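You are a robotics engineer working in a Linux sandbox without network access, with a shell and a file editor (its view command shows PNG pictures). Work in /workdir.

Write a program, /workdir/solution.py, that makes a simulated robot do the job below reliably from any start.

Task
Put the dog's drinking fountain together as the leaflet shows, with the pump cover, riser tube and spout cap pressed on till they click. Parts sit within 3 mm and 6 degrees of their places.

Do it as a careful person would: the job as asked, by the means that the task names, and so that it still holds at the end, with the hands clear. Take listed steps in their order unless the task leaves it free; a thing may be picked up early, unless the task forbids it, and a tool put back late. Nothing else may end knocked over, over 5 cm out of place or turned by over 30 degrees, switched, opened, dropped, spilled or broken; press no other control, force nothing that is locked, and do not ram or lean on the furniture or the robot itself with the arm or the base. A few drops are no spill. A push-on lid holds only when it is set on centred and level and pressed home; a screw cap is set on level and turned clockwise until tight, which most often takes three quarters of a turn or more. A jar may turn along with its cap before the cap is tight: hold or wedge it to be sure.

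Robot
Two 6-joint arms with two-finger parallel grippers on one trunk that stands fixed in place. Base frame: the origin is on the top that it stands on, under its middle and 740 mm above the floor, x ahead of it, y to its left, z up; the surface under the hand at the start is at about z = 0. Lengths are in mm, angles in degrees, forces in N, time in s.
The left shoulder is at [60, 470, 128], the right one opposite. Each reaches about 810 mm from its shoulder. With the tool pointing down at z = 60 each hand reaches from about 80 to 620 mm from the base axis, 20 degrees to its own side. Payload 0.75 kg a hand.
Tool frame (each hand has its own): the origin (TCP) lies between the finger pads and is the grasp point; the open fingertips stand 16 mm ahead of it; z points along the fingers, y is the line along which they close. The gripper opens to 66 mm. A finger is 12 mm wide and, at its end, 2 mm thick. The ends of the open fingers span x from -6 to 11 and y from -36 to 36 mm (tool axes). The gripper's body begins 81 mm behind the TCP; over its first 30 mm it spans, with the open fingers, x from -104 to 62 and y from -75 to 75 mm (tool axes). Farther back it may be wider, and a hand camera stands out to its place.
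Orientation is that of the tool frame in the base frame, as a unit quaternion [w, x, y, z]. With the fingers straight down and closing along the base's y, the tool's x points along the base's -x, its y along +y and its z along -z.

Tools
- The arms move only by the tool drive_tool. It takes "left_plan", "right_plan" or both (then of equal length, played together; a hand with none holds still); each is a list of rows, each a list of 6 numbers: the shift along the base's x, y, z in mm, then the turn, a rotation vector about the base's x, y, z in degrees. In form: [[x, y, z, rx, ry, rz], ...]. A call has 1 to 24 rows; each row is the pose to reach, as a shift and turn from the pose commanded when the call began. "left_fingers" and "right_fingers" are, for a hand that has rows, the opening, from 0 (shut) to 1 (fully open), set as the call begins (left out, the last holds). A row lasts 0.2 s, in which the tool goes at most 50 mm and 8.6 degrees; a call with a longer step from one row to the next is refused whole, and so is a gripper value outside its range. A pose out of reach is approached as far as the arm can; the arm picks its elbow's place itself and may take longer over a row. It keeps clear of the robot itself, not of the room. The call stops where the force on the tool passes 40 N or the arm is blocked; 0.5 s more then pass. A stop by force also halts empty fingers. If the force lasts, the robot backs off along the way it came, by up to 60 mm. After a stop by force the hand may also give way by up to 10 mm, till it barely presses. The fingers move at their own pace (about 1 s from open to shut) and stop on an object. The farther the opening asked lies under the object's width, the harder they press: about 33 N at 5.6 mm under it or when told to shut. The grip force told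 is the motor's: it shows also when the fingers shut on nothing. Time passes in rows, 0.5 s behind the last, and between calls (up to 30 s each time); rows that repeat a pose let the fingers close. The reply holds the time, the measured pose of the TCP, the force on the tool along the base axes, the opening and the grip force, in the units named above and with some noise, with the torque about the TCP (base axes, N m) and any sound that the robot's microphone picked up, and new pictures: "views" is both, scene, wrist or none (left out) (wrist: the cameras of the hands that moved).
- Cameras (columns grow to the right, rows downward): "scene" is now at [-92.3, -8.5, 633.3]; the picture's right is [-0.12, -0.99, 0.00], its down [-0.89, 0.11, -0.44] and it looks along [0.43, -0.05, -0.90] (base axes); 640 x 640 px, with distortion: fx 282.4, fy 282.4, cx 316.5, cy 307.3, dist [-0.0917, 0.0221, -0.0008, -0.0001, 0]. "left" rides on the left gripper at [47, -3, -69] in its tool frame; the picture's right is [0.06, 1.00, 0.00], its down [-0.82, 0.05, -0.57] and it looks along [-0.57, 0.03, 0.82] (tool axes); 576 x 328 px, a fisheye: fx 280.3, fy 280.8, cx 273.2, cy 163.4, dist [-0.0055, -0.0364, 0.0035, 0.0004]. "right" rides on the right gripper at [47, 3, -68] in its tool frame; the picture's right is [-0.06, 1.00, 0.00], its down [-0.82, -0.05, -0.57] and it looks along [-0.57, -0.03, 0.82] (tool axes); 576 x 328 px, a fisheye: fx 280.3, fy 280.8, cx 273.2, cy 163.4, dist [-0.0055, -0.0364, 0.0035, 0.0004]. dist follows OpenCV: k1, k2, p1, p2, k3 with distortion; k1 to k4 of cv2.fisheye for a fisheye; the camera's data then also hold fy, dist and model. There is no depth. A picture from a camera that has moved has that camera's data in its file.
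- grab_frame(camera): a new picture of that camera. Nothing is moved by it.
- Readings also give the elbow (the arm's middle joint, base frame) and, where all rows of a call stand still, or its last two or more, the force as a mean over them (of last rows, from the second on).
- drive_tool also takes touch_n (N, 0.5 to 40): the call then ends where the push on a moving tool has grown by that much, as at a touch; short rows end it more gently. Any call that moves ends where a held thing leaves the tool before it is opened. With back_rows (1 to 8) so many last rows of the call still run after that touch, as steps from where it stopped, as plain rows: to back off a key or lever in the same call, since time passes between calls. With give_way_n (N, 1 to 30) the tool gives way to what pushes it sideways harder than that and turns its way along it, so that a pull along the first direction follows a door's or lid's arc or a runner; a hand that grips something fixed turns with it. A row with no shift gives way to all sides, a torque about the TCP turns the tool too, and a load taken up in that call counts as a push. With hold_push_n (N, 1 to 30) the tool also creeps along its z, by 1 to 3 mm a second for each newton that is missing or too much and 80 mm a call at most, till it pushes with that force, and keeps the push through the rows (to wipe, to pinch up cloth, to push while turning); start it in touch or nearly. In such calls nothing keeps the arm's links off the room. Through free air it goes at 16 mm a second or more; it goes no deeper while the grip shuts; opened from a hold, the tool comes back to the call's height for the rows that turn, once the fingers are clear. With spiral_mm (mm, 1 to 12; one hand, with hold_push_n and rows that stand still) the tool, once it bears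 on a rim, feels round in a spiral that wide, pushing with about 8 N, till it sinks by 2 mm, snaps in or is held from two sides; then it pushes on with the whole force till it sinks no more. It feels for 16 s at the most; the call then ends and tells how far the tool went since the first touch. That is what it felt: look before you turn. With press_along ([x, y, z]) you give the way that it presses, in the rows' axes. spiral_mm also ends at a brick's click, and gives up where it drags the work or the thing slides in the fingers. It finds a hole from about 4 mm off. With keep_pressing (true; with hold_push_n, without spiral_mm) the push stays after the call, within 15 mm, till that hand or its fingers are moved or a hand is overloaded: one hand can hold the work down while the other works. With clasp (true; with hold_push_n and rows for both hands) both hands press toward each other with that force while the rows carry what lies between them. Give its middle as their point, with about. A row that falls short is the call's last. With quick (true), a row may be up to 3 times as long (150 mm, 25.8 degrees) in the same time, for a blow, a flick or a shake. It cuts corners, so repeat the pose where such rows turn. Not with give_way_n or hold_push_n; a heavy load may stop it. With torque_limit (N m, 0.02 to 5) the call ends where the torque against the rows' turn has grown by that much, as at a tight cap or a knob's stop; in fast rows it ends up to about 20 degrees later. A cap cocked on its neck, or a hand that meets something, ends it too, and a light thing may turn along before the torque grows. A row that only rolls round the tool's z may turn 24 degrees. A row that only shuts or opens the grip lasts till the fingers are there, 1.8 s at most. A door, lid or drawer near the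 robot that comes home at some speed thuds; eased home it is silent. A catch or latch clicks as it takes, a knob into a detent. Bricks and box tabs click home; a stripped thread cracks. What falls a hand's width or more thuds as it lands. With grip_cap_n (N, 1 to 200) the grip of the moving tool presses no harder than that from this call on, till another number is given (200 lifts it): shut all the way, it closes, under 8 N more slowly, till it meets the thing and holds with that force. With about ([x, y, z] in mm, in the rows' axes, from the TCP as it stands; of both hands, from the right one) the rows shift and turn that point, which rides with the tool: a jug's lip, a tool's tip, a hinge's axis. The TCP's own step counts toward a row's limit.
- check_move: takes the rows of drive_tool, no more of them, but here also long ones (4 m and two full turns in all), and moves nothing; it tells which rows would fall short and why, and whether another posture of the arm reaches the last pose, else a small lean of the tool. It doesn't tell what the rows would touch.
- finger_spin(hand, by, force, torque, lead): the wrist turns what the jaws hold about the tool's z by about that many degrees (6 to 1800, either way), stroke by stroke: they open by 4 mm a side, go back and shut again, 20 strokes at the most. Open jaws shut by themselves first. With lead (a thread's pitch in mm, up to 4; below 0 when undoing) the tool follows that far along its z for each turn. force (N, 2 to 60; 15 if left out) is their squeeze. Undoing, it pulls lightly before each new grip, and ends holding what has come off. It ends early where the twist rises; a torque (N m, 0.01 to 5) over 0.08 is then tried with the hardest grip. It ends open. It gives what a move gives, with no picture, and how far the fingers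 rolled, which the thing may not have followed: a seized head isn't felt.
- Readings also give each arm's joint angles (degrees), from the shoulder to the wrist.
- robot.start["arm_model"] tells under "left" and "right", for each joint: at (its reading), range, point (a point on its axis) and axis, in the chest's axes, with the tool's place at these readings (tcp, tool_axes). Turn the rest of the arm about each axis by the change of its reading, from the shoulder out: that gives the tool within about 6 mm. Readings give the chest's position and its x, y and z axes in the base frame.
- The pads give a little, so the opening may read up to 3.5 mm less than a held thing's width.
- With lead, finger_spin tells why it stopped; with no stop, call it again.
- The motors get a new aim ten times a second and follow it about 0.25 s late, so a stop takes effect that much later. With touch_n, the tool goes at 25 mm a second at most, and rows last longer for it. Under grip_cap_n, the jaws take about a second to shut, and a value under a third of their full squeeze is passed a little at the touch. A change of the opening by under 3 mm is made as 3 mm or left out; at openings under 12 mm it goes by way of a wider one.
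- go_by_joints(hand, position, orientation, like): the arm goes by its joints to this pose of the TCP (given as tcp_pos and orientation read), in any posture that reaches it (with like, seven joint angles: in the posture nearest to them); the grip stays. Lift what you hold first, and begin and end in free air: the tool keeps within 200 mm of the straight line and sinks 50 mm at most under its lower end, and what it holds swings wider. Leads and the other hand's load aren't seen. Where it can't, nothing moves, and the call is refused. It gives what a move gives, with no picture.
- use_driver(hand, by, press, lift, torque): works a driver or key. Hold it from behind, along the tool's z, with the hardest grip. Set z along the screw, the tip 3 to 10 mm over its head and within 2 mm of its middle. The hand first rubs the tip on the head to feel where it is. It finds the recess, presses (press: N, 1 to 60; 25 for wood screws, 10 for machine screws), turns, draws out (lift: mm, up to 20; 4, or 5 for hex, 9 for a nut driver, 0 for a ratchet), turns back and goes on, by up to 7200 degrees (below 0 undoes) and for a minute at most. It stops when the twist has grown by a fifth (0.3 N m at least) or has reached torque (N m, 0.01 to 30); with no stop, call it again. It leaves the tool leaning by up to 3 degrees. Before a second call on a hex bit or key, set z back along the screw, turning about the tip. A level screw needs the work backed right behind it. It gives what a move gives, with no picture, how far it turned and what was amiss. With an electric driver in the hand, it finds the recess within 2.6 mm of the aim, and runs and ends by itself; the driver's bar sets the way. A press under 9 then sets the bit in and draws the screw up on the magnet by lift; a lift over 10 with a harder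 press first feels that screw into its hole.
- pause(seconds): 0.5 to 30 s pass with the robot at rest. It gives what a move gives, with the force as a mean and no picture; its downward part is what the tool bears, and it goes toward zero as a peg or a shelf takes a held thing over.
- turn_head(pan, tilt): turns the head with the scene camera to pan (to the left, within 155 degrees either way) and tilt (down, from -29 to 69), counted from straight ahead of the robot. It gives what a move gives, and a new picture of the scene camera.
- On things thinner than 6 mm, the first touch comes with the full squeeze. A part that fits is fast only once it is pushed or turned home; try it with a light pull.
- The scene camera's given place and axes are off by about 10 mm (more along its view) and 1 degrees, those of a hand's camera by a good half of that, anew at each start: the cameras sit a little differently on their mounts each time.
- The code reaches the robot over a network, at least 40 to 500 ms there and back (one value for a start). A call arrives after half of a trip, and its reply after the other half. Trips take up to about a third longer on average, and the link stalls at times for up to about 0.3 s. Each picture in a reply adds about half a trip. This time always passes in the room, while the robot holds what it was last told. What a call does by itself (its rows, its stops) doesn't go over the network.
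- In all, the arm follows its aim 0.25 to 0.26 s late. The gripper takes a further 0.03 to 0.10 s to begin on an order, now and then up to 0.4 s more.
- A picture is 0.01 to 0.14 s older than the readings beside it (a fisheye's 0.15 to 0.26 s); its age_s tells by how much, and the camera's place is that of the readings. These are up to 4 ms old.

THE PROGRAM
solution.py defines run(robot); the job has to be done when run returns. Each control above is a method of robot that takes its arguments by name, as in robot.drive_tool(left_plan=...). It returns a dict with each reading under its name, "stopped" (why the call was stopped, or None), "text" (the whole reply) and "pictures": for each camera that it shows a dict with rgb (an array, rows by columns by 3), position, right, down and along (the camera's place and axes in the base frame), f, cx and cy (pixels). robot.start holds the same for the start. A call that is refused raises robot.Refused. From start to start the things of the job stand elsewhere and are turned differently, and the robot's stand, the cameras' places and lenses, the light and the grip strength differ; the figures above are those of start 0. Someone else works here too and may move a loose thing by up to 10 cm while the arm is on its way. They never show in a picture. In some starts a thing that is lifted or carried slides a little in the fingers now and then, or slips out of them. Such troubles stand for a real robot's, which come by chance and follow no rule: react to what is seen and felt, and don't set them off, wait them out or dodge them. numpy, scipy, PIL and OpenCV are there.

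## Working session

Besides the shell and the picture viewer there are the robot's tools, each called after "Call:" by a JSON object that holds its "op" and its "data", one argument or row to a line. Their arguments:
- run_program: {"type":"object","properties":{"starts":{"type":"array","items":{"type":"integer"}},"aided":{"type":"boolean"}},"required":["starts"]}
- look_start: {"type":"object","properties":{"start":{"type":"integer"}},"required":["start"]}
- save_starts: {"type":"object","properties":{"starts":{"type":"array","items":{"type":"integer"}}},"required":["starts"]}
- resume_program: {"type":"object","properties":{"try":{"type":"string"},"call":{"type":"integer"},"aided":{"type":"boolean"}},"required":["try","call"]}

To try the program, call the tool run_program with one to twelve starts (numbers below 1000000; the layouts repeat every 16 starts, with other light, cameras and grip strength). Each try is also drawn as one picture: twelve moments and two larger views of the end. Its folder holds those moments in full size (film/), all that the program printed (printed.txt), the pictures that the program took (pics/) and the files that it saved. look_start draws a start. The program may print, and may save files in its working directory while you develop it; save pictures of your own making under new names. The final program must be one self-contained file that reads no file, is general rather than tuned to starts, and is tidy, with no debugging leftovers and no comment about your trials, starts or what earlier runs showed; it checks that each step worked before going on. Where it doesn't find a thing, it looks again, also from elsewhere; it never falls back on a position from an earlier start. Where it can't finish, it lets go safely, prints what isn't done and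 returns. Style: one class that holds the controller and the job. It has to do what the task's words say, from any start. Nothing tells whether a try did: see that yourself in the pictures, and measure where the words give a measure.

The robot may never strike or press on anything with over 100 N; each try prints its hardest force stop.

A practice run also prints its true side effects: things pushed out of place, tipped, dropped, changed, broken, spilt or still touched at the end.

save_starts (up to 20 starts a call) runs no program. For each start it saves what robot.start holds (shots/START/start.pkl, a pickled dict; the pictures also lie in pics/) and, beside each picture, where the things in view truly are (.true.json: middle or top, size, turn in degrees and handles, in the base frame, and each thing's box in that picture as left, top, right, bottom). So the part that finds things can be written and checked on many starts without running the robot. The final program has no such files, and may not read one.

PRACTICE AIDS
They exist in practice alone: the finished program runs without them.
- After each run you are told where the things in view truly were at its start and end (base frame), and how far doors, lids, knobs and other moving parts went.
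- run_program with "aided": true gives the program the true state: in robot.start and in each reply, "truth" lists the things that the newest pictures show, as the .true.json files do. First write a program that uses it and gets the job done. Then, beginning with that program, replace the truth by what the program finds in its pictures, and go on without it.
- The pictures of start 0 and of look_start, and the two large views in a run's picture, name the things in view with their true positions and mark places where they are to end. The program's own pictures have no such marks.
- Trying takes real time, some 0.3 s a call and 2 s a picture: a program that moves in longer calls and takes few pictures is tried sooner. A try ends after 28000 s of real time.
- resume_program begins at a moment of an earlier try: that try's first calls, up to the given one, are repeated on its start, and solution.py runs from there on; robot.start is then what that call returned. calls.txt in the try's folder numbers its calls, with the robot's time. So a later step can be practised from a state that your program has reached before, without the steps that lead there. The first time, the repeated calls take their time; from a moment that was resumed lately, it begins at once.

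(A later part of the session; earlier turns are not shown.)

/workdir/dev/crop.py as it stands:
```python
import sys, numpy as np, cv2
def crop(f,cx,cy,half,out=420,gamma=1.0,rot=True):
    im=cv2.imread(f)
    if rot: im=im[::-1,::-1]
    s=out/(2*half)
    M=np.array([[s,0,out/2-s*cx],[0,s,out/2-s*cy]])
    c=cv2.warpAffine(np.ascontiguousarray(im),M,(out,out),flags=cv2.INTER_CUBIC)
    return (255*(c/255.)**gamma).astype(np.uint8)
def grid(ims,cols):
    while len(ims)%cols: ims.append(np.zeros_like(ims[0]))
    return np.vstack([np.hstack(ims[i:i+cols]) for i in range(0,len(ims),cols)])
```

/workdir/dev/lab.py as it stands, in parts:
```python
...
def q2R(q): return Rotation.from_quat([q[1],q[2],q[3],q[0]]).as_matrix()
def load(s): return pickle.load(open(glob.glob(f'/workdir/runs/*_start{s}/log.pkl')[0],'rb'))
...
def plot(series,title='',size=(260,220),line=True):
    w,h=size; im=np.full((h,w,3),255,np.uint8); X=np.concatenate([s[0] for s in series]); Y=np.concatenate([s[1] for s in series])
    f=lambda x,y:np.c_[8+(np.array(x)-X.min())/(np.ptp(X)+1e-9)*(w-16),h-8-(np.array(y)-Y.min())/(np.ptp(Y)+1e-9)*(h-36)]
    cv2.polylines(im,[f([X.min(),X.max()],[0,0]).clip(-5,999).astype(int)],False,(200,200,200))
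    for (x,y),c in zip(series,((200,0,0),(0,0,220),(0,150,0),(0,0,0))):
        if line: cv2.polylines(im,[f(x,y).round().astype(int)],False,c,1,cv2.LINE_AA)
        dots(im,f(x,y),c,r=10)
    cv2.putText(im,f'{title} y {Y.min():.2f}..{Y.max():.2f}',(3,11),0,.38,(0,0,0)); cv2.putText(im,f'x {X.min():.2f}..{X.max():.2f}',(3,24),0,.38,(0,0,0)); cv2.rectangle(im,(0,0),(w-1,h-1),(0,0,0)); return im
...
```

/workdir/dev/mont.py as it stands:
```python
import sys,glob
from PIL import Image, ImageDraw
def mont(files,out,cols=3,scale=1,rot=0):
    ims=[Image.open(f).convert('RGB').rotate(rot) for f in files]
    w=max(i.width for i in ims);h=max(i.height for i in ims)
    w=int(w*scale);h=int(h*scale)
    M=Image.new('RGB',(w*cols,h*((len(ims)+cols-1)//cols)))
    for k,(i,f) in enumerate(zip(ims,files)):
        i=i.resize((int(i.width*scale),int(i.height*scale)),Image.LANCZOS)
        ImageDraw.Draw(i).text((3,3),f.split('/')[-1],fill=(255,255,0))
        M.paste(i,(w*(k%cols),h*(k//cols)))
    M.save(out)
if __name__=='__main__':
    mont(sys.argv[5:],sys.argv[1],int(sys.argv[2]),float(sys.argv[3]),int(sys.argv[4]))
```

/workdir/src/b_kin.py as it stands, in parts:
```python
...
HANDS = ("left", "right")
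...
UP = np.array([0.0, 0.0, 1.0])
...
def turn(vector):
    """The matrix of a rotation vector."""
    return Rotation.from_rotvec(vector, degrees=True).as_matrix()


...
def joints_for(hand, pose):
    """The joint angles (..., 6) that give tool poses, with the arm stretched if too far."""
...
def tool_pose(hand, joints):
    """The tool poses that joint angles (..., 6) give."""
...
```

View /workdir/pics/a.png

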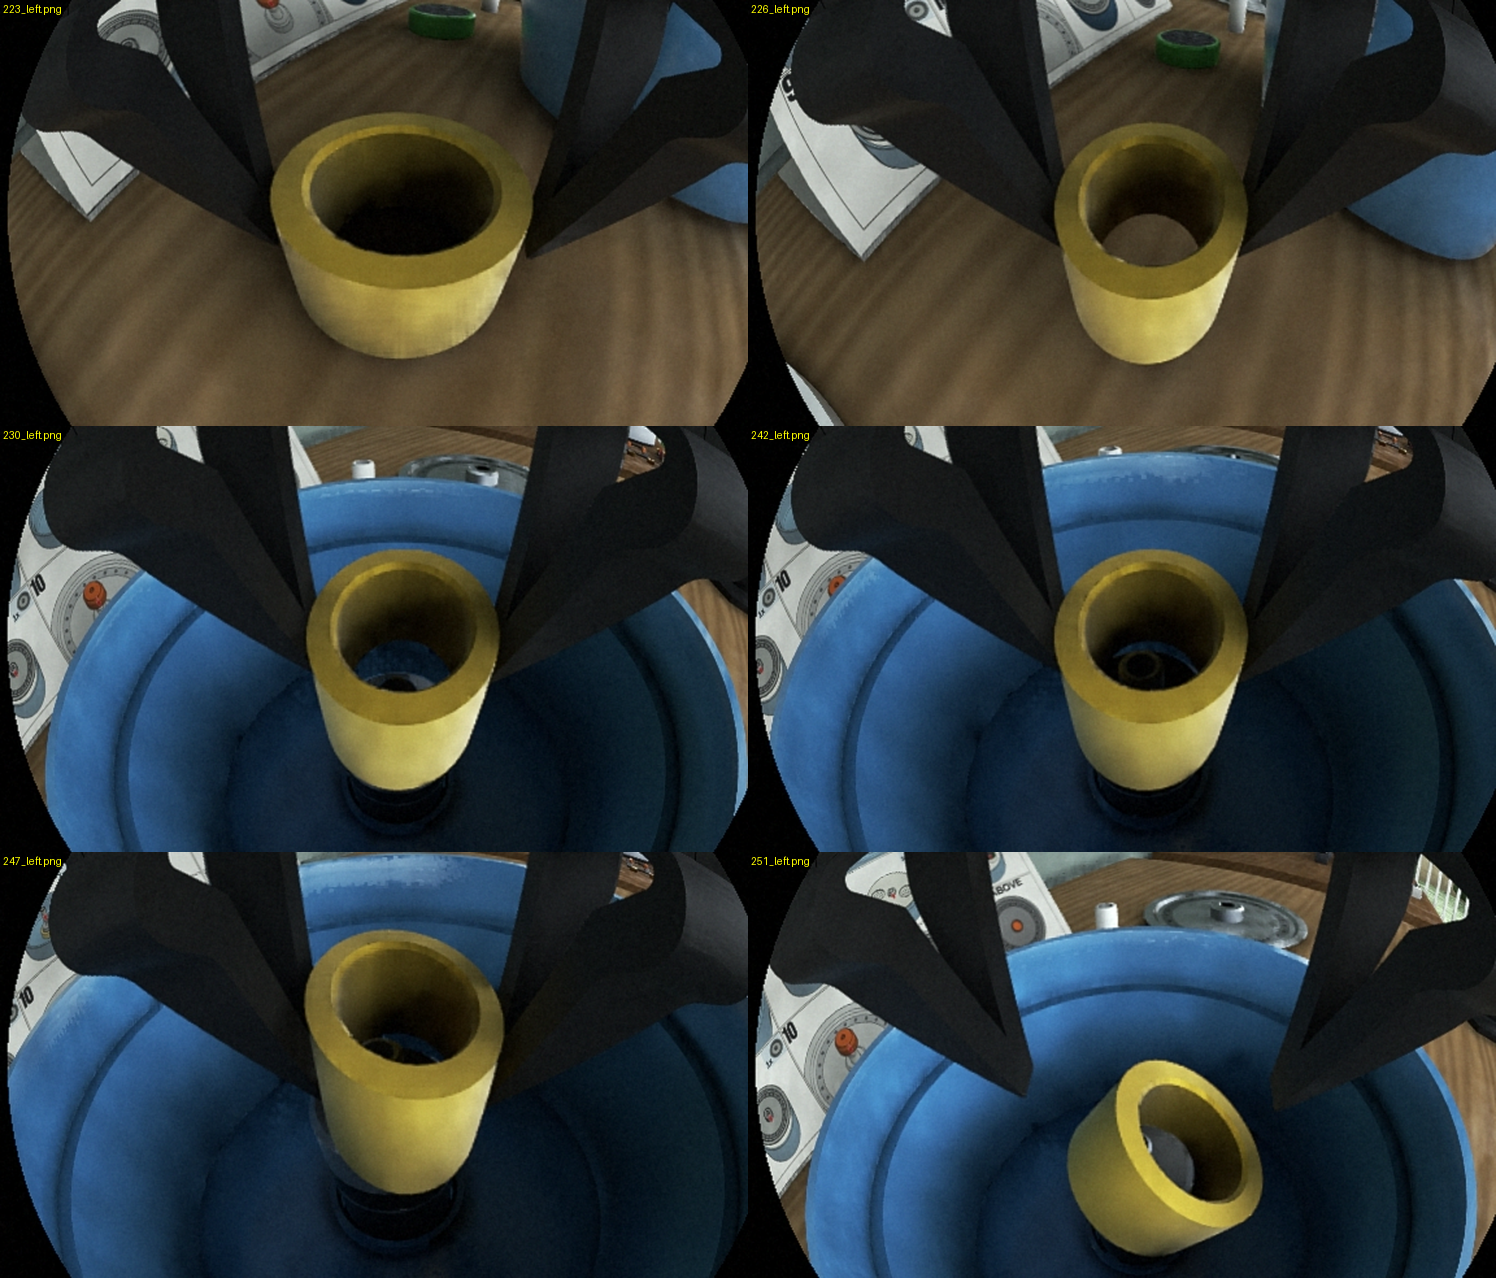

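```bash
cd /workdir && cat > dev/cmdlog.py <<'EOF'
from lab import *
def chain(run):
    start,calls=pickle.load(open(f'/workdir/runs/{run}/log.pkl','rb'))
    def J(r,h): return joints_for(h,(np.array(r[h+'_tcp_pos'],float),q2R(r[h+'_orientation'])))
    cmd={h:J(start,h) for h in HANDS}; cur=dict(cmd); out=[]
    for n,(name,kw,r) in enumerate(calls,1):
        for h in HANDS:
            if name=='drive_tool' and h+'_plan' in kw:
                p,R=tool_pose(h,cmd[h]); row=np.array(kw[h+'_plan'][-1]); c=joints_for(h,(p+row[:3],turn(row[3:])@R)); q=J(r,h)
                out.append(dict(n=n,h=h,c=c,q=q,dc=c-cmd[h],dq=q-cur[h],rows=len(kw[h+'_plan']),f=np.array(r[h+'_force']),r=r,kw=kw))
                cmd[h]=q if r['stopped'] else c; cur[h]=q
    return out
if __name__=='__main__':
    O=chain(sys.argv[1]); rng=[tuple(map(int,a.split('-'))) for a in sys.argv[2:]]
    f=lambda v:' '.join(f'{x:6.2f}' for x in v)
    for o in O:
        if any(a<=o['n']<=b for a,b in rng): print(o['n'],o['h'][0],o['rows'],'dc',f(o['dc'][[0,1,2,4]]),'| dq',f(o['dq'][[0,1,2,4]]),'| c-q',f((o['c']-o['q'])[[0,1,2,3,4]]),'|',o['r'][o['h']+'_opening'])
EOF
cd dev && python3 cmdlog.py 010_start8 189-194 289-308 413-431 501-518
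```

```text
189 l 1 dc  -0.17  -0.03  -0.71   0.37 | dq  -0.02   0.05  -0.66   0.26 | c-q  -0.12   0.96  -0.51   0.51  -0.32 | 65.9
190 l 1 dc   0.00  -0.00   0.00   0.00 | dq  -0.02  -0.06   0.09  -0.15 | c-q  -0.10   1.02  -0.60   0.50  -0.17 | 65.9
191 l 5 dc   0.00   0.00   0.00   0.00 | dq  -0.09   0.11  -0.49   0.48 | c-q  -0.01   0.91  -0.10   0.47  -0.65 | 48.3
192 l 5 dc   0.01  -2.95  -2.01   3.87 | dq   0.02  -1.37  -2.21   3.90 | c-q  -0.02  -0.68   0.10   0.32  -0.68 | 42.6
193 l 1 dc  -0.00  -0.00   0.00  -0.00 | dq  -0.01  -0.08   0.06  -0.10 | c-q  -0.01  -0.60   0.04   0.31  -0.58 | 42.6
194 l 6 dc   0.05  -3.78 -15.72  19.32 | dq   0.08  -2.47 -17.62  20.23 | c-q  -0.04  -1.91   1.94   0.64  -1.49 | 42.6
289 l 1 dc  -0.45  -1.99   5.77  -3.04 | dq  -0.43  -0.37   5.56  -2.99 | c-q  -0.22  -3.25   4.14   0.05  -2.20 | 30.9
290 l 1 dc   0.00  -0.00   0.00  -0.00 | dq  -0.02   0.02  -0.09   0.07 | c-q  -0.20  -3.27   4.23   0.05  -2.28 | 30.9
291 l 2 dc   0.00  -2.30   3.00  -2.16 | dq   0.02  -2.46   3.18  -2.18 | c-q  -0.21  -3.11   4.05   0.01  -2.25 | 30.9
292 l 1 dc  -0.01  -0.26   1.80  -1.53 | dq  -0.02  -0.35   2.08  -1.73 | c-q  -0.20  -3.02   3.77  -0.17  -2.06 | 30.9
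293 l 1 dc   0.01  -0.13   0.97  -0.83 | dq   0.02  -0.17   1.14  -1.01 | c-q  -0.22  -2.98   3.60  -0.10  -1.88 | 30.9
294 l 1 dc  -0.02  -0.06   0.57  -0.47 | dq  -0.02  -0.69   1.60  -0.90 | c-q  -0.21  -2.35   2.57   0.07  -1.44 | 30.9
295 l 1 dc   0.01   1.17  -1.27   0.69 | dq  -0.10   0.11  -0.52   0.18 | c-q  -0.11  -1.29   1.82  -0.16  -0.94 | 30.9
296 l 1 dc   0.23   0.52  -0.75   0.50 | dq   0.01  -0.04  -1.15   0.83 | c-q   0.11  -0.73   2.21  -0.07  -1.26 | 30.9
297 l 1 dc   0.10   0.56   1.20  -0.48 | dq  -0.00   0.08   1.10  -0.57 | c-q   0.21  -0.25   2.32  -0.20  -1.18 | 30.9
298 l 1 dc   0.10   0.48  -0.90   0.36 | dq  -0.01   1.06  -0.98   0.55 | c-q   0.32  -0.83   2.40  -0.13  -1.37 | 30.9
299 l 1 dc   0.10  -1.44   0.90  -0.36 | dq   0.13  -0.02   0.16  -0.10 | c-q   0.29  -2.25   3.14  -0.18  -1.63 | 30.9
300 l 1 dc  -0.02  -0.56   0.13  -0.21 | dq   0.01   0.10  -0.21   0.23 | c-q   0.26  -2.91   3.48  -0.13  -2.07 | 30.9
301 l 1 dc   0.00   0.00  -0.00   0.00 | dq   0.01  -0.18   0.29  -0.26 | c-q   0.25  -2.73   3.19  -0.09  -1.81 | 30.9
302 l 1 dc  -0.22  -0.73   1.58  -1.61 | dq  -0.01  -0.51   1.13  -1.39 | c-q   0.04  -2.95   3.64  -0.05  -2.02 | 30.9
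303 l 1 dc  -0.03  -0.38   1.73  -1.31 | dq   0.01  -0.49   1.92  -1.33 | c-q  -0.00  -2.84   3.45   0.02  -2.00 | 30.9
304 l 1 dc  -0.03  -0.08   1.32  -1.18 | dq   0.02  -0.17   1.47  -1.30 | c-q  -0.05  -2.75   3.29   0.10  -1.89 | 30.9
305 l 1 dc  -0.00  -0.01   1.12  -1.12 | dq  -0.02  -0.40   1.62  -1.47 | c-q  -0.03  -2.36   2.80   0.06  -1.53 | 30.9
306 l 1 dc  -0.00   1.20   1.10  -1.14 | dq  -0.01  -0.10   1.77  -1.70 | c-q  -0.02  -1.05   2.13  -0.11  -0.97 | 30.9
307 l 1 dc  -0.00   0.32   1.15  -1.11 | dq  -0.06   0.02   0.46  -0.33 | c-q   0.04  -0.75   2.82  -0.32  -1.75 | 30.9
308 l 1 dc   0.03  -0.00   1.09  -1.08 | dq   0.05   0.04   1.24  -1.02 | c-q   0.02  -0.79   2.66  -0.31  -1.81 | 30.9
413 r 1 dc   0.29   4.17  -5.09   2.23 | dq   0.42   4.01  -4.84   2.27 | c-q   0.06   2.99  -5.30   0.31   5.25 | 41.1
414 r 1 dc   0.00  -0.00   0.00  -0.00 | dq  -0.01   0.15  -0.28   0.13 | c-q   0.06   2.83  -5.02   0.31   5.13 | 41.1
415 r 2 dc  -0.34  -1.29   2.41  -2.03 | dq   0.05  -0.06   1.69  -1.91 | c-q  -0.32   1.61  -4.31   0.60   5.01 | 41.1
416 r 1 dc  -0.25  -0.11   1.28  -1.11 | dq  -0.08  -0.03   1.64  -1.35 | c-q  -0.49   1.53  -4.66   0.86   5.25 | 41.1
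417 r 1 dc  -0.18  -0.26   0.73  -0.75 | dq  -0.42  -0.04   0.05  -0.28 | c-q  -0.25   1.31  -3.98   0.74   4.78 | 41.1
418 r 1 dc   0.24  -0.23   1.09  -0.74 | dq  -0.01  -0.14   1.41  -1.06 | c-q   0.01   1.21  -4.31   0.51   5.10 | 41.1
419 r 1 dc   0.25  -0.37  -0.91   0.37 | dq   0.31  -0.32  -0.10   0.25 | c-q  -0.05   1.16  -5.12   0.54   5.22 | 41.1
420 r 1 dc  -0.23   1.63  -0.37   0.11 | dq   0.02  -0.09  -0.35  -0.03 | c-q  -0.30   2.89  -5.14   0.57   5.36 | 41.1
421 r 1 dc  -0.07   0.36   0.74   0.10 | dq  -0.04   0.29  -0.03   0.06 | c-q  -0.33   2.95  -4.36   0.58   5.40 | 41.1
422 r 1 dc  -0.03  -0.05   0.29  -0.02 | dq  -0.05   0.02   0.36   0.13 | c-q  -0.31   2.89  -4.43   0.50   5.25 | 41.1
423 r 1 dc   0.01  -1.38   0.21  -0.43 | dq   0.02  -0.09   0.15  -0.06 | c-q  -0.32   1.59  -4.37   0.51   4.88 | 41.1
424 r 1 dc  -0.00  -0.14  -0.97  -0.17 | dq  -0.01   0.10  -0.45  -0.27 | c-q  -0.31   1.34  -4.89   0.49   4.98 | 41.1
425 r 1 dc   0.00   0.00  -0.00   0.00 | dq   0.02  -0.19   0.25  -0.28 | c-q  -0.33   1.53  -5.14   0.57   5.26 | 41.1
426 r 1 dc  -0.02   0.25   1.63  -0.79 | dq  -0.04   0.01   0.71  -0.51 | c-q  -0.30   1.77  -4.23   0.61   4.98 | 41.1
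427 r 1 dc   0.03   0.10   1.12  -1.01 | dq   0.04   0.07   1.52  -1.44 | c-q  -0.31   1.80  -4.64   0.56   5.42 | 41.1
428 r 1 dc  -0.01  -0.03   0.83  -0.85 | dq  -0.03  -0.07   0.52  -0.60 | c-q  -0.29   1.83  -4.32   0.61   5.16 | 41.1
429 r 1 dc   0.02   0.05   0.84  -1.01 | dq   0.03   0.16   0.42  -0.69 | c-q  -0.30   1.73  -3.91   0.53   4.84 | 41.1
430 r 1 dc  -0.01  -0.10   0.81  -0.95 | dq  -0.01  -0.12   0.68  -0.67 | c-q  -0.31   1.74  -3.78   0.58   4.57 | 41.1
431 r 1 dc   0.00  -0.00   0.00   0.00 | dq  -0.01   0.03   0.07   0.01 | c-q  -0.30   1.72  -3.84   0.54   4.56 | 41.1
501 r 1 dc   0.42   1.49   2.11  -1.53 | dq   0.22   0.51   1.66  -1.40 | c-q  -0.54   2.37  -3.52   1.95   4.32 | 36.5
502 r 1 dc   0.00  -0.00   0.00  -0.00 | dq   0.02  -0.04   0.29  -0.26 | c-q  -0.56   2.41  -3.81   1.95   4.58 | 36.5
503 r 2 dc   0.16  -1.17   2.84  -2.11 | dq   0.16   0.11   2.16  -1.58 | c-q  -0.55   1.13  -3.13   2.06   4.05 | 36.5
504 r 1 dc   0.01  -0.52   2.10  -1.66 | dq   0.07  -0.25   2.27  -1.77 | c-q  -0.60   0.85  -3.30   2.19   4.17 | 36.5
505 r 1 dc  -0.25  -0.48   0.95  -0.81 | dq  -0.02  -0.08   0.14  -0.12 | c-q  -0.83   0.46  -2.49   2.18   3.48 | 36.5
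506 r 1 dc  -0.04  -0.39   1.18  -1.07 | dq   0.00  -0.94   2.12  -1.85 | c-q  -0.88   1.01  -3.44   2.17   4.25 | 36.5
507 r 1 dc  -0.02   1.49  -1.28   0.72 | dq  -0.01   0.14  -0.93   0.79 | c-q  -0.90   2.37  -3.79   2.11   4.19 | 36.5
508 r 1 dc  -0.02   0.47   0.66  -0.38 | dq   0.02   0.13   0.23  -0.47 | c-q  -0.94   2.70  -3.36   2.11   4.28 | 36.5
509 r 1 dc  -0.05   0.20  -0.09   0.37 | dq  -0.05   0.42   0.01   0.34 | c-q  -0.94   2.48  -3.46   2.08   4.31 | 36.5
510 r 1 dc  -0.02  -1.72  -0.39  -0.11 | dq   0.01  -0.10  -0.01   0.12 | c-q  -0.98   0.87  -3.84   2.12   4.09 | 36.5
511 r 1 dc  -0.02  -0.15  -0.06  -0.42 | dq  -0.18   0.01  -0.35   0.03 | c-q  -0.81   0.71  -3.54   2.03   3.63 | 36.5
512 r 1 dc   0.24  -0.05   0.85  -0.07 | dq   0.07  -0.08   0.23  -0.35 | c-q  -0.64   0.74  -2.92   2.02   3.92 | 36.5
513 r 1 dc   0.00   0.00   0.00   0.00 | dq  -0.01  -0.16   0.28  -0.27 | c-q  -0.63   0.90  -3.19   1.98   4.19 | 36.5
514 r 1 dc   0.10   0.17   0.71  -0.68 | dq   0.16  -0.16   0.73  -0.57 | c-q  -0.69   1.23  -3.21   1.96   4.08 | 36.5
515 r 1 dc  -0.23   1.48   0.45  -0.69 | dq  -0.00   0.20   0.35  -0.59 | c-q  -0.92   2.51  -3.10   2.10   3.98 | 36.5
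516 r 1 dc  -0.06   0.13   0.94  -0.79 | dq  -0.04   0.15   0.78  -0.72 | c-q  -0.94   2.49  -2.94   2.14   3.91 | 36.5
517 r 1 dc  -0.01  -1.12   0.87  -0.92 | dq  -0.18  -0.03   0.82  -0.91 | c-q  -0.77   1.40  -2.90   1.97   3.90 | 36.5
518 r 1 dc   0.24   0.01   0.67  -0.77 | dq  -0.00  -0.05   0.84  -0.89 | c-q  -0.53   1.47  -3.07   1.85   4.02 | 36.5
```

```bash
cd /workdir && cat > solution.py <<'EOF'
import pickle, numpy as np
def run(robot):
    L=[]
    def go(tag,d,rows=1,**kw):
        r=robot.drive_tool(right_plan=[[*(np.array(d,float)*min(1,(i+1)/max(1,np.ceil(np.linalg.norm(d)/30)))),0,0,0] for i in range(rows)],**kw); L.append((tag,d,r)); return r
    p=np.array(robot.start['right_tcp_pos']); go('go',np.array([335,-60,190])-p,6)
    for i in range(6): go('still',[0,0,0])
    for s in (.5,.5,.5,3): L.append(('pause',[0,0,0],robot.pause(seconds=s)))
    for i in range(30): go('down1',[0,0,-1])
    for i in range(30): go('up1',[0,0,1])
    for i in range(12): go('down3',[0,0,-3]); go('still',[0,0,0])
    for i in range(12): go('up3',[0,0,3],4)
    for i in range(12): go('down3r4',[0,0,-3],4)
    u=np.array([.56,.83,0]); v=np.array([-.83,.56,0])
    for i in range(14): go('out',u)
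    for i in range(20): go('in',-u)
    for i in range(10): go('left',v*.5)
    for i in range(14): go('right',-v*.5)
    pickle.dump((dict(robot.start),L),open('log.pkl','wb'))
EOF
```

```text
(no output)
```

Call:
{"op": "run_program", "data": {
  "starts": [8],
  "aided": true
}}

```text
start 8: the program ran to its end; ended at 172 s after 177 calls; force stops 0; side effects: none; picture: runs/011_start8/film.png
truly, at the start (base frame, mm): fountain basin middle [335.0, -40.0, 52.0], turned -90.0 degrees; fountain pump middle [328.0, -199.0, 22.0], turned 79.0 degrees; pump impeller middle [245.0, 166.0, 16.0], turned 176.0 degrees; foam sleeve middle [449.0, 120.0, 15.0], turned -157.0 degrees; filter tray middle [531.0, 312.0, 12.0], turned -36.0 degrees; carbon filter middle [499.0, -100.0, 9.0], turned 38.0 degrees; carbon filter middle [167.0, 41.0, 9.0], turned 89.0 degrees; steel lid middle [446.0, -419.0, 10.0], turned 106.0 degrees; pump cover middle [344.0, 122.0, 16.0], turned -5.0 degrees; riser tube middle [478.0, -216.0, 37.0], turned -85.0 degrees; spout cap middle [188.0, 254.0, 13.0], turned -40.0 degrees; leaflet middle [661.0, -56.0, 133.0], turned -90.0 degrees
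truly, at the end (base frame, mm): fountain basin middle [335.0, -40.0, 52.0], turned -90.0 degrees; fountain pump middle [328.0, -199.0, 22.0], turned 79.0 degrees; pump impeller middle [245.0, 166.0, 16.0], turned 176.0 degrees; foam sleeve middle [449.0, 120.0, 15.0], turned -157.0 degrees; filter tray middle [531.0, 312.0, 12.0], turned -36.0 degrees; carbon filter middle [499.0, -100.0, 9.0], turned 38.0 degrees; carbon filter middle [167.0, 41.0, 9.0], turned 89.0 degrees; steel lid middle [446.0, -419.0, 10.0], turned 106.0 degrees; pump cover middle [344.0, 122.0, 16.0], turned -5.0 degrees; riser tube middle [478.0, -216.0, 37.0], turned -85.0 degrees; spout cap middle [188.0, 254.0, 13.0], turned -40.0 degrees; leaflet middle [661.0, -56.0, 133.0], turned -90.0 degrees
```

```bash
cd /workdir/dev && cat > t11.py <<'EOF'
from lab import *
st,L=pickle.load(open('/workdir/runs/011_start8/log.pkl','rb'))
C=np.array(st['right_tcp_pos'])+np.cumsum([d for _,d,_ in L],0); P=np.array([r['right_tcp_pos'] for _,_,r in L])
u=np.array([.56,.83,0]); v=np.array([-.83,.56,0]); B=np.array([u,v,UP]).T
Q=np.array([joints_for('right',(np.array(r['right_tcp_pos']),q2R(r['right_orientation']))) for _,_,r in L]); R0=q2R(st['right_orientation'])
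QC=np.array([joints_for('right',(c,R0)) for c in C]); JA=np.array([r['right_joint angles'] for _,_,r in L]); t=np.arange(len(L))
ims=[plot([(t,((C-C[0])@B)[:,k]),(t,((P-C[0])@B)[:,k])],'rad tan z'.split()[k],(750,230)) for k in range(3)]
ims+=[plot([(t,QC[:,k]-QC[0,k]),(t,Q[:,k]-QC[0,k])],f'J{k+1}',(750,230)) for k in (1,2,4)]
ims+=[plot([(t,(QC-Q)[:,k]) for k in (1,2,4)],'c-q J2 b,J3 r,J5 g',(750,230)),plot([(t,((P-C)@B)[:,k]) for k in range(3)],'p-c rad b tan r z g',(750,230))]
cv2.imwrite('/workdir/pics/a.png',np.hstack([np.vstack(ims[:3]+ims[7:]),np.vstack(ims[3:7])]))
for i in range(0,24): print(L[i][0],L[i][2]['time_s'],P[i],JA[i],Q[i][[1,2,4]])
print(L[5][2]['text'])
EOF
python3 t11.py
```

```text
go 1.9 [335.4 -61.1 182.4] [56.  29.9  0.  55.5  0.1 96.6 55.8] [29.81 55.63 96.62]
still 2.8 [335.4 -61.1 182.5] [56.  29.9  0.  55.6  0.1 96.6 55.8] [29.82 55.61 96.64]
still 3.7 [335.3 -61.2 182.6] [56.  29.9  0.  55.6  0.1 96.6 55.8] [29.78 55.65 96.63]
still 4.5 [335.3 -61.2 182.7] [56.  29.9  0.  55.6  0.1 96.6 55.8] [29.78 55.63 96.65]
still 5.4 [335.2 -61.3 182.8] [56.  29.8  0.  55.7  0.1 96.6 55.8] [29.75 55.67 96.65]
still 6.2 [335.1 -61.3 182.9] [56.  29.8  0.  55.7  0.1 96.6 55.8] [29.74 55.67 96.66]
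still 7.1 [335.3 -61.3 182.8] [56.  29.8  0.  55.7  0.1 96.5 55.8] [29.68 55.79 96.51]
pause 8.2 [335.2 -61.4 182.9] [56.  29.7  0.  55.7  0.1 96.5 55.8] [29.64 55.83 96.5 ]
pause 9.4 [335.2 -61.4 183.1] [56.  29.7  0.  55.7  0.1 96.5 55.8] [29.65 55.78 96.54]
pause 10.5 [335.1 -61.4 183.2] [56.  29.7  0.  55.8  0.1 96.5 55.8] [29.63 55.78 96.56]
pause 14.2 [334.9 -61.3 183.7] [56.  29.6  0.  55.8  0.1 96.5 55.8] [29.49 55.92 96.4 ]
down1 15.1 [334.8 -61.3 183.8] [56.  29.6  0.  55.8  0.1 96.5 55.8] [29.48 55.93 96.41]
down1 15.9 [334.9 -61.1 183.9] [56.  29.6  0.  55.8  0.1 96.4 55.8] [29.54 55.81 96.47]
down1 16.8 [335.3 -60.9 184. ] [56.  29.6  0.  55.9  0.1 96.2 55.8] [29.41 56.   96.15]
down1 17.6 [335.3 -60.6 182.7] [56.  29.5  0.  56.1  0.1 96.  55.8] [29.45 56.18 95.93]
down1 18.5 [335.3 -60.8 181.4] [56.  29.5  0.  56.4  0.1 95.7 55.8] [29.38 56.55 95.64]
down1 19.4 [335.2 -60.9 181.2] [56.  29.5  0.  56.5  0.1 95.7 55.8] [29.34 56.65 95.57]
down1 20.3 [335.1 -60.9 179.6] [56.  29.5  0.  56.8  0.1 95.4 55.8] [29.44 56.79 95.49]
down1 21.1 [334.9 -61.1 178.4] [56.  29.5  0.  57.1  0.1 95.2 55.8] [29.35 57.17 95.2 ]
down1 22.0 [335.  -61.2 177. ] [56.1 29.5  0.  57.4  0.1 95.  55.8] [29.4  57.35 95.06]
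down1 22.8 [334.8 -61.2 174.9] [56.1 29.5  0.  57.8  0.1 94.6 55.8] [29.35 57.84 94.62]
down1 23.7 [334.7 -61.1 174. ] [56.1 29.4  0.  58.   0.1 94.4 55.8] [29.34 58.02 94.45]
down1 24.6 [334.7 -61.4 172.9] [56.1 29.4  0.  58.2  0.1 94.2 55.8] [29.27 58.36 94.18]
down1 25.4 [334.9 -61.2 172.7] [56.1 29.4  0.  58.3  0.1 94.1 55.8] [29.25 58.42 94.04]
time_s: 6.2
left_tcp_pos: [334.0, 323.0, 312.6]
left_orientation: [-0.005, 0.001, 1.0, 0.004]
left_force: [-0.3, -0.2, 0.3]
left_mean force: [0.18, -0.04, 0.9]
left_moment: [0.12, 0.08, 0.03]
left_opening: 65.9
left_grip_force: 0.1
left_joint angles: [28.2, -6.7, 0.0, 81.3, 0.0, 106.1, 28.1]
left_elbow: [81.0, 458.0, 432.8]
right_tcp_pos: [335.1, -61.3, 182.9]
right_orientation: [-0.01, -0.002, 1.0, -0.015]
right_force: [9.2, 13.0, 3.4]
right_mean force: [9.48, 13.7, 3.62]
right_moment: [-0.24, 0.14, 0.0]
right_opening: 65.9
right_grip_force: 0.1
right_joint angles: [56.0, 29.8, 0.0, 55.7, 0.1, 96.6, 55.8]
right_elbow: [172.1, -303.8, 358.9]
right joints allow a turn about the tool's z of: [120.0, -230.0]
chest position: [-0.1, 0.1, 128.0]
chest axes: [[1.0, 0.0, 0.0], [0.0, 1.0, 0.0], [0.0, 0.0, 1.0]]
head pan, tilt: [-5.1, 63.9]
```

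View /workdir/pics/a.png

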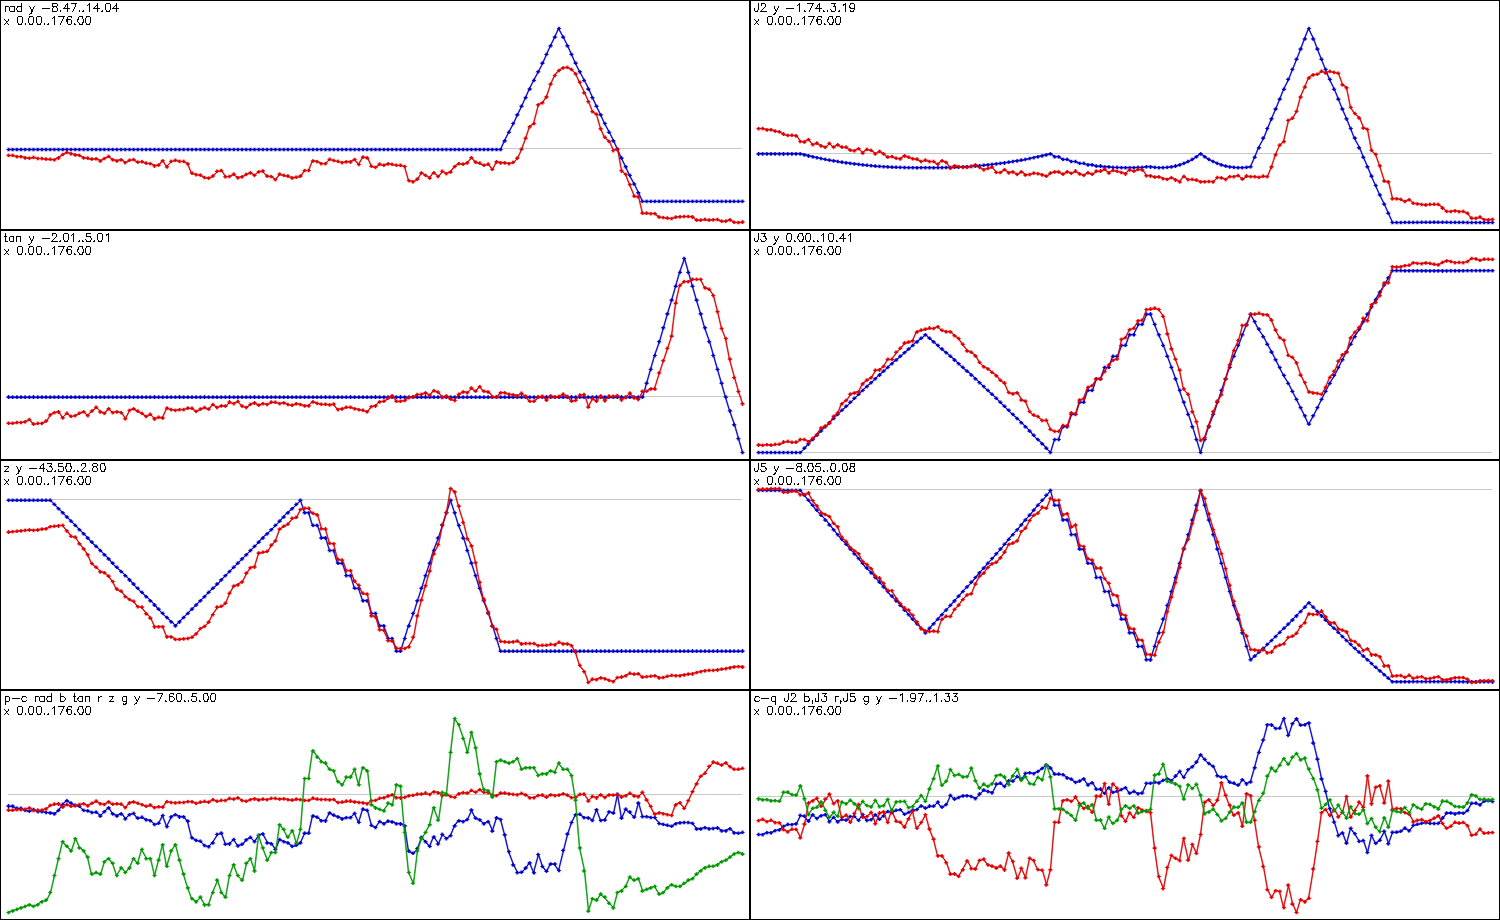

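```bash
cd /workdir && P=runs/010_start8/pics; python3 dev/mont.py pics/a.png 3 0.9 180 $P/063_right.png $P/075_right.png $P/078_right.png $P/139_right.png $P/149_right.png $P/159_right.png $P/182_left.png $P/193_left.png $P/210_left.png $P/269_right.png $P/324_left.png $P/330_left.png; python3 - <<'EOF'
import pickle
s,C=pickle.load(open('/workdir/runs/010_start8/log.pkl','rb'))
for n in (169,173): print([l for l in C[n-1][2]['text'].split('\n') if not l.startswith(('left_','right_','chest','head'))])
print([(i+1,c[2]['heard']) for i,c in enumerate(C) if c[2].get('heard')])
EOF
```

```text
['time_s: 260.3', "left joints allow a turn about the tool's z of: [180.0, -160.0]", 'heard: snap']
['time_s: 264.7', "left joints allow a turn about the tool's z of: [180.0, -160.0]", 'stops so far: 1, the hardest at 51 N', 'stopped in row 2 (left hand): the force on the tool passed its limit at 51 N (the readings are from after the stop); the commanded pose is now the measured one']
[(169, 'snap')]
```

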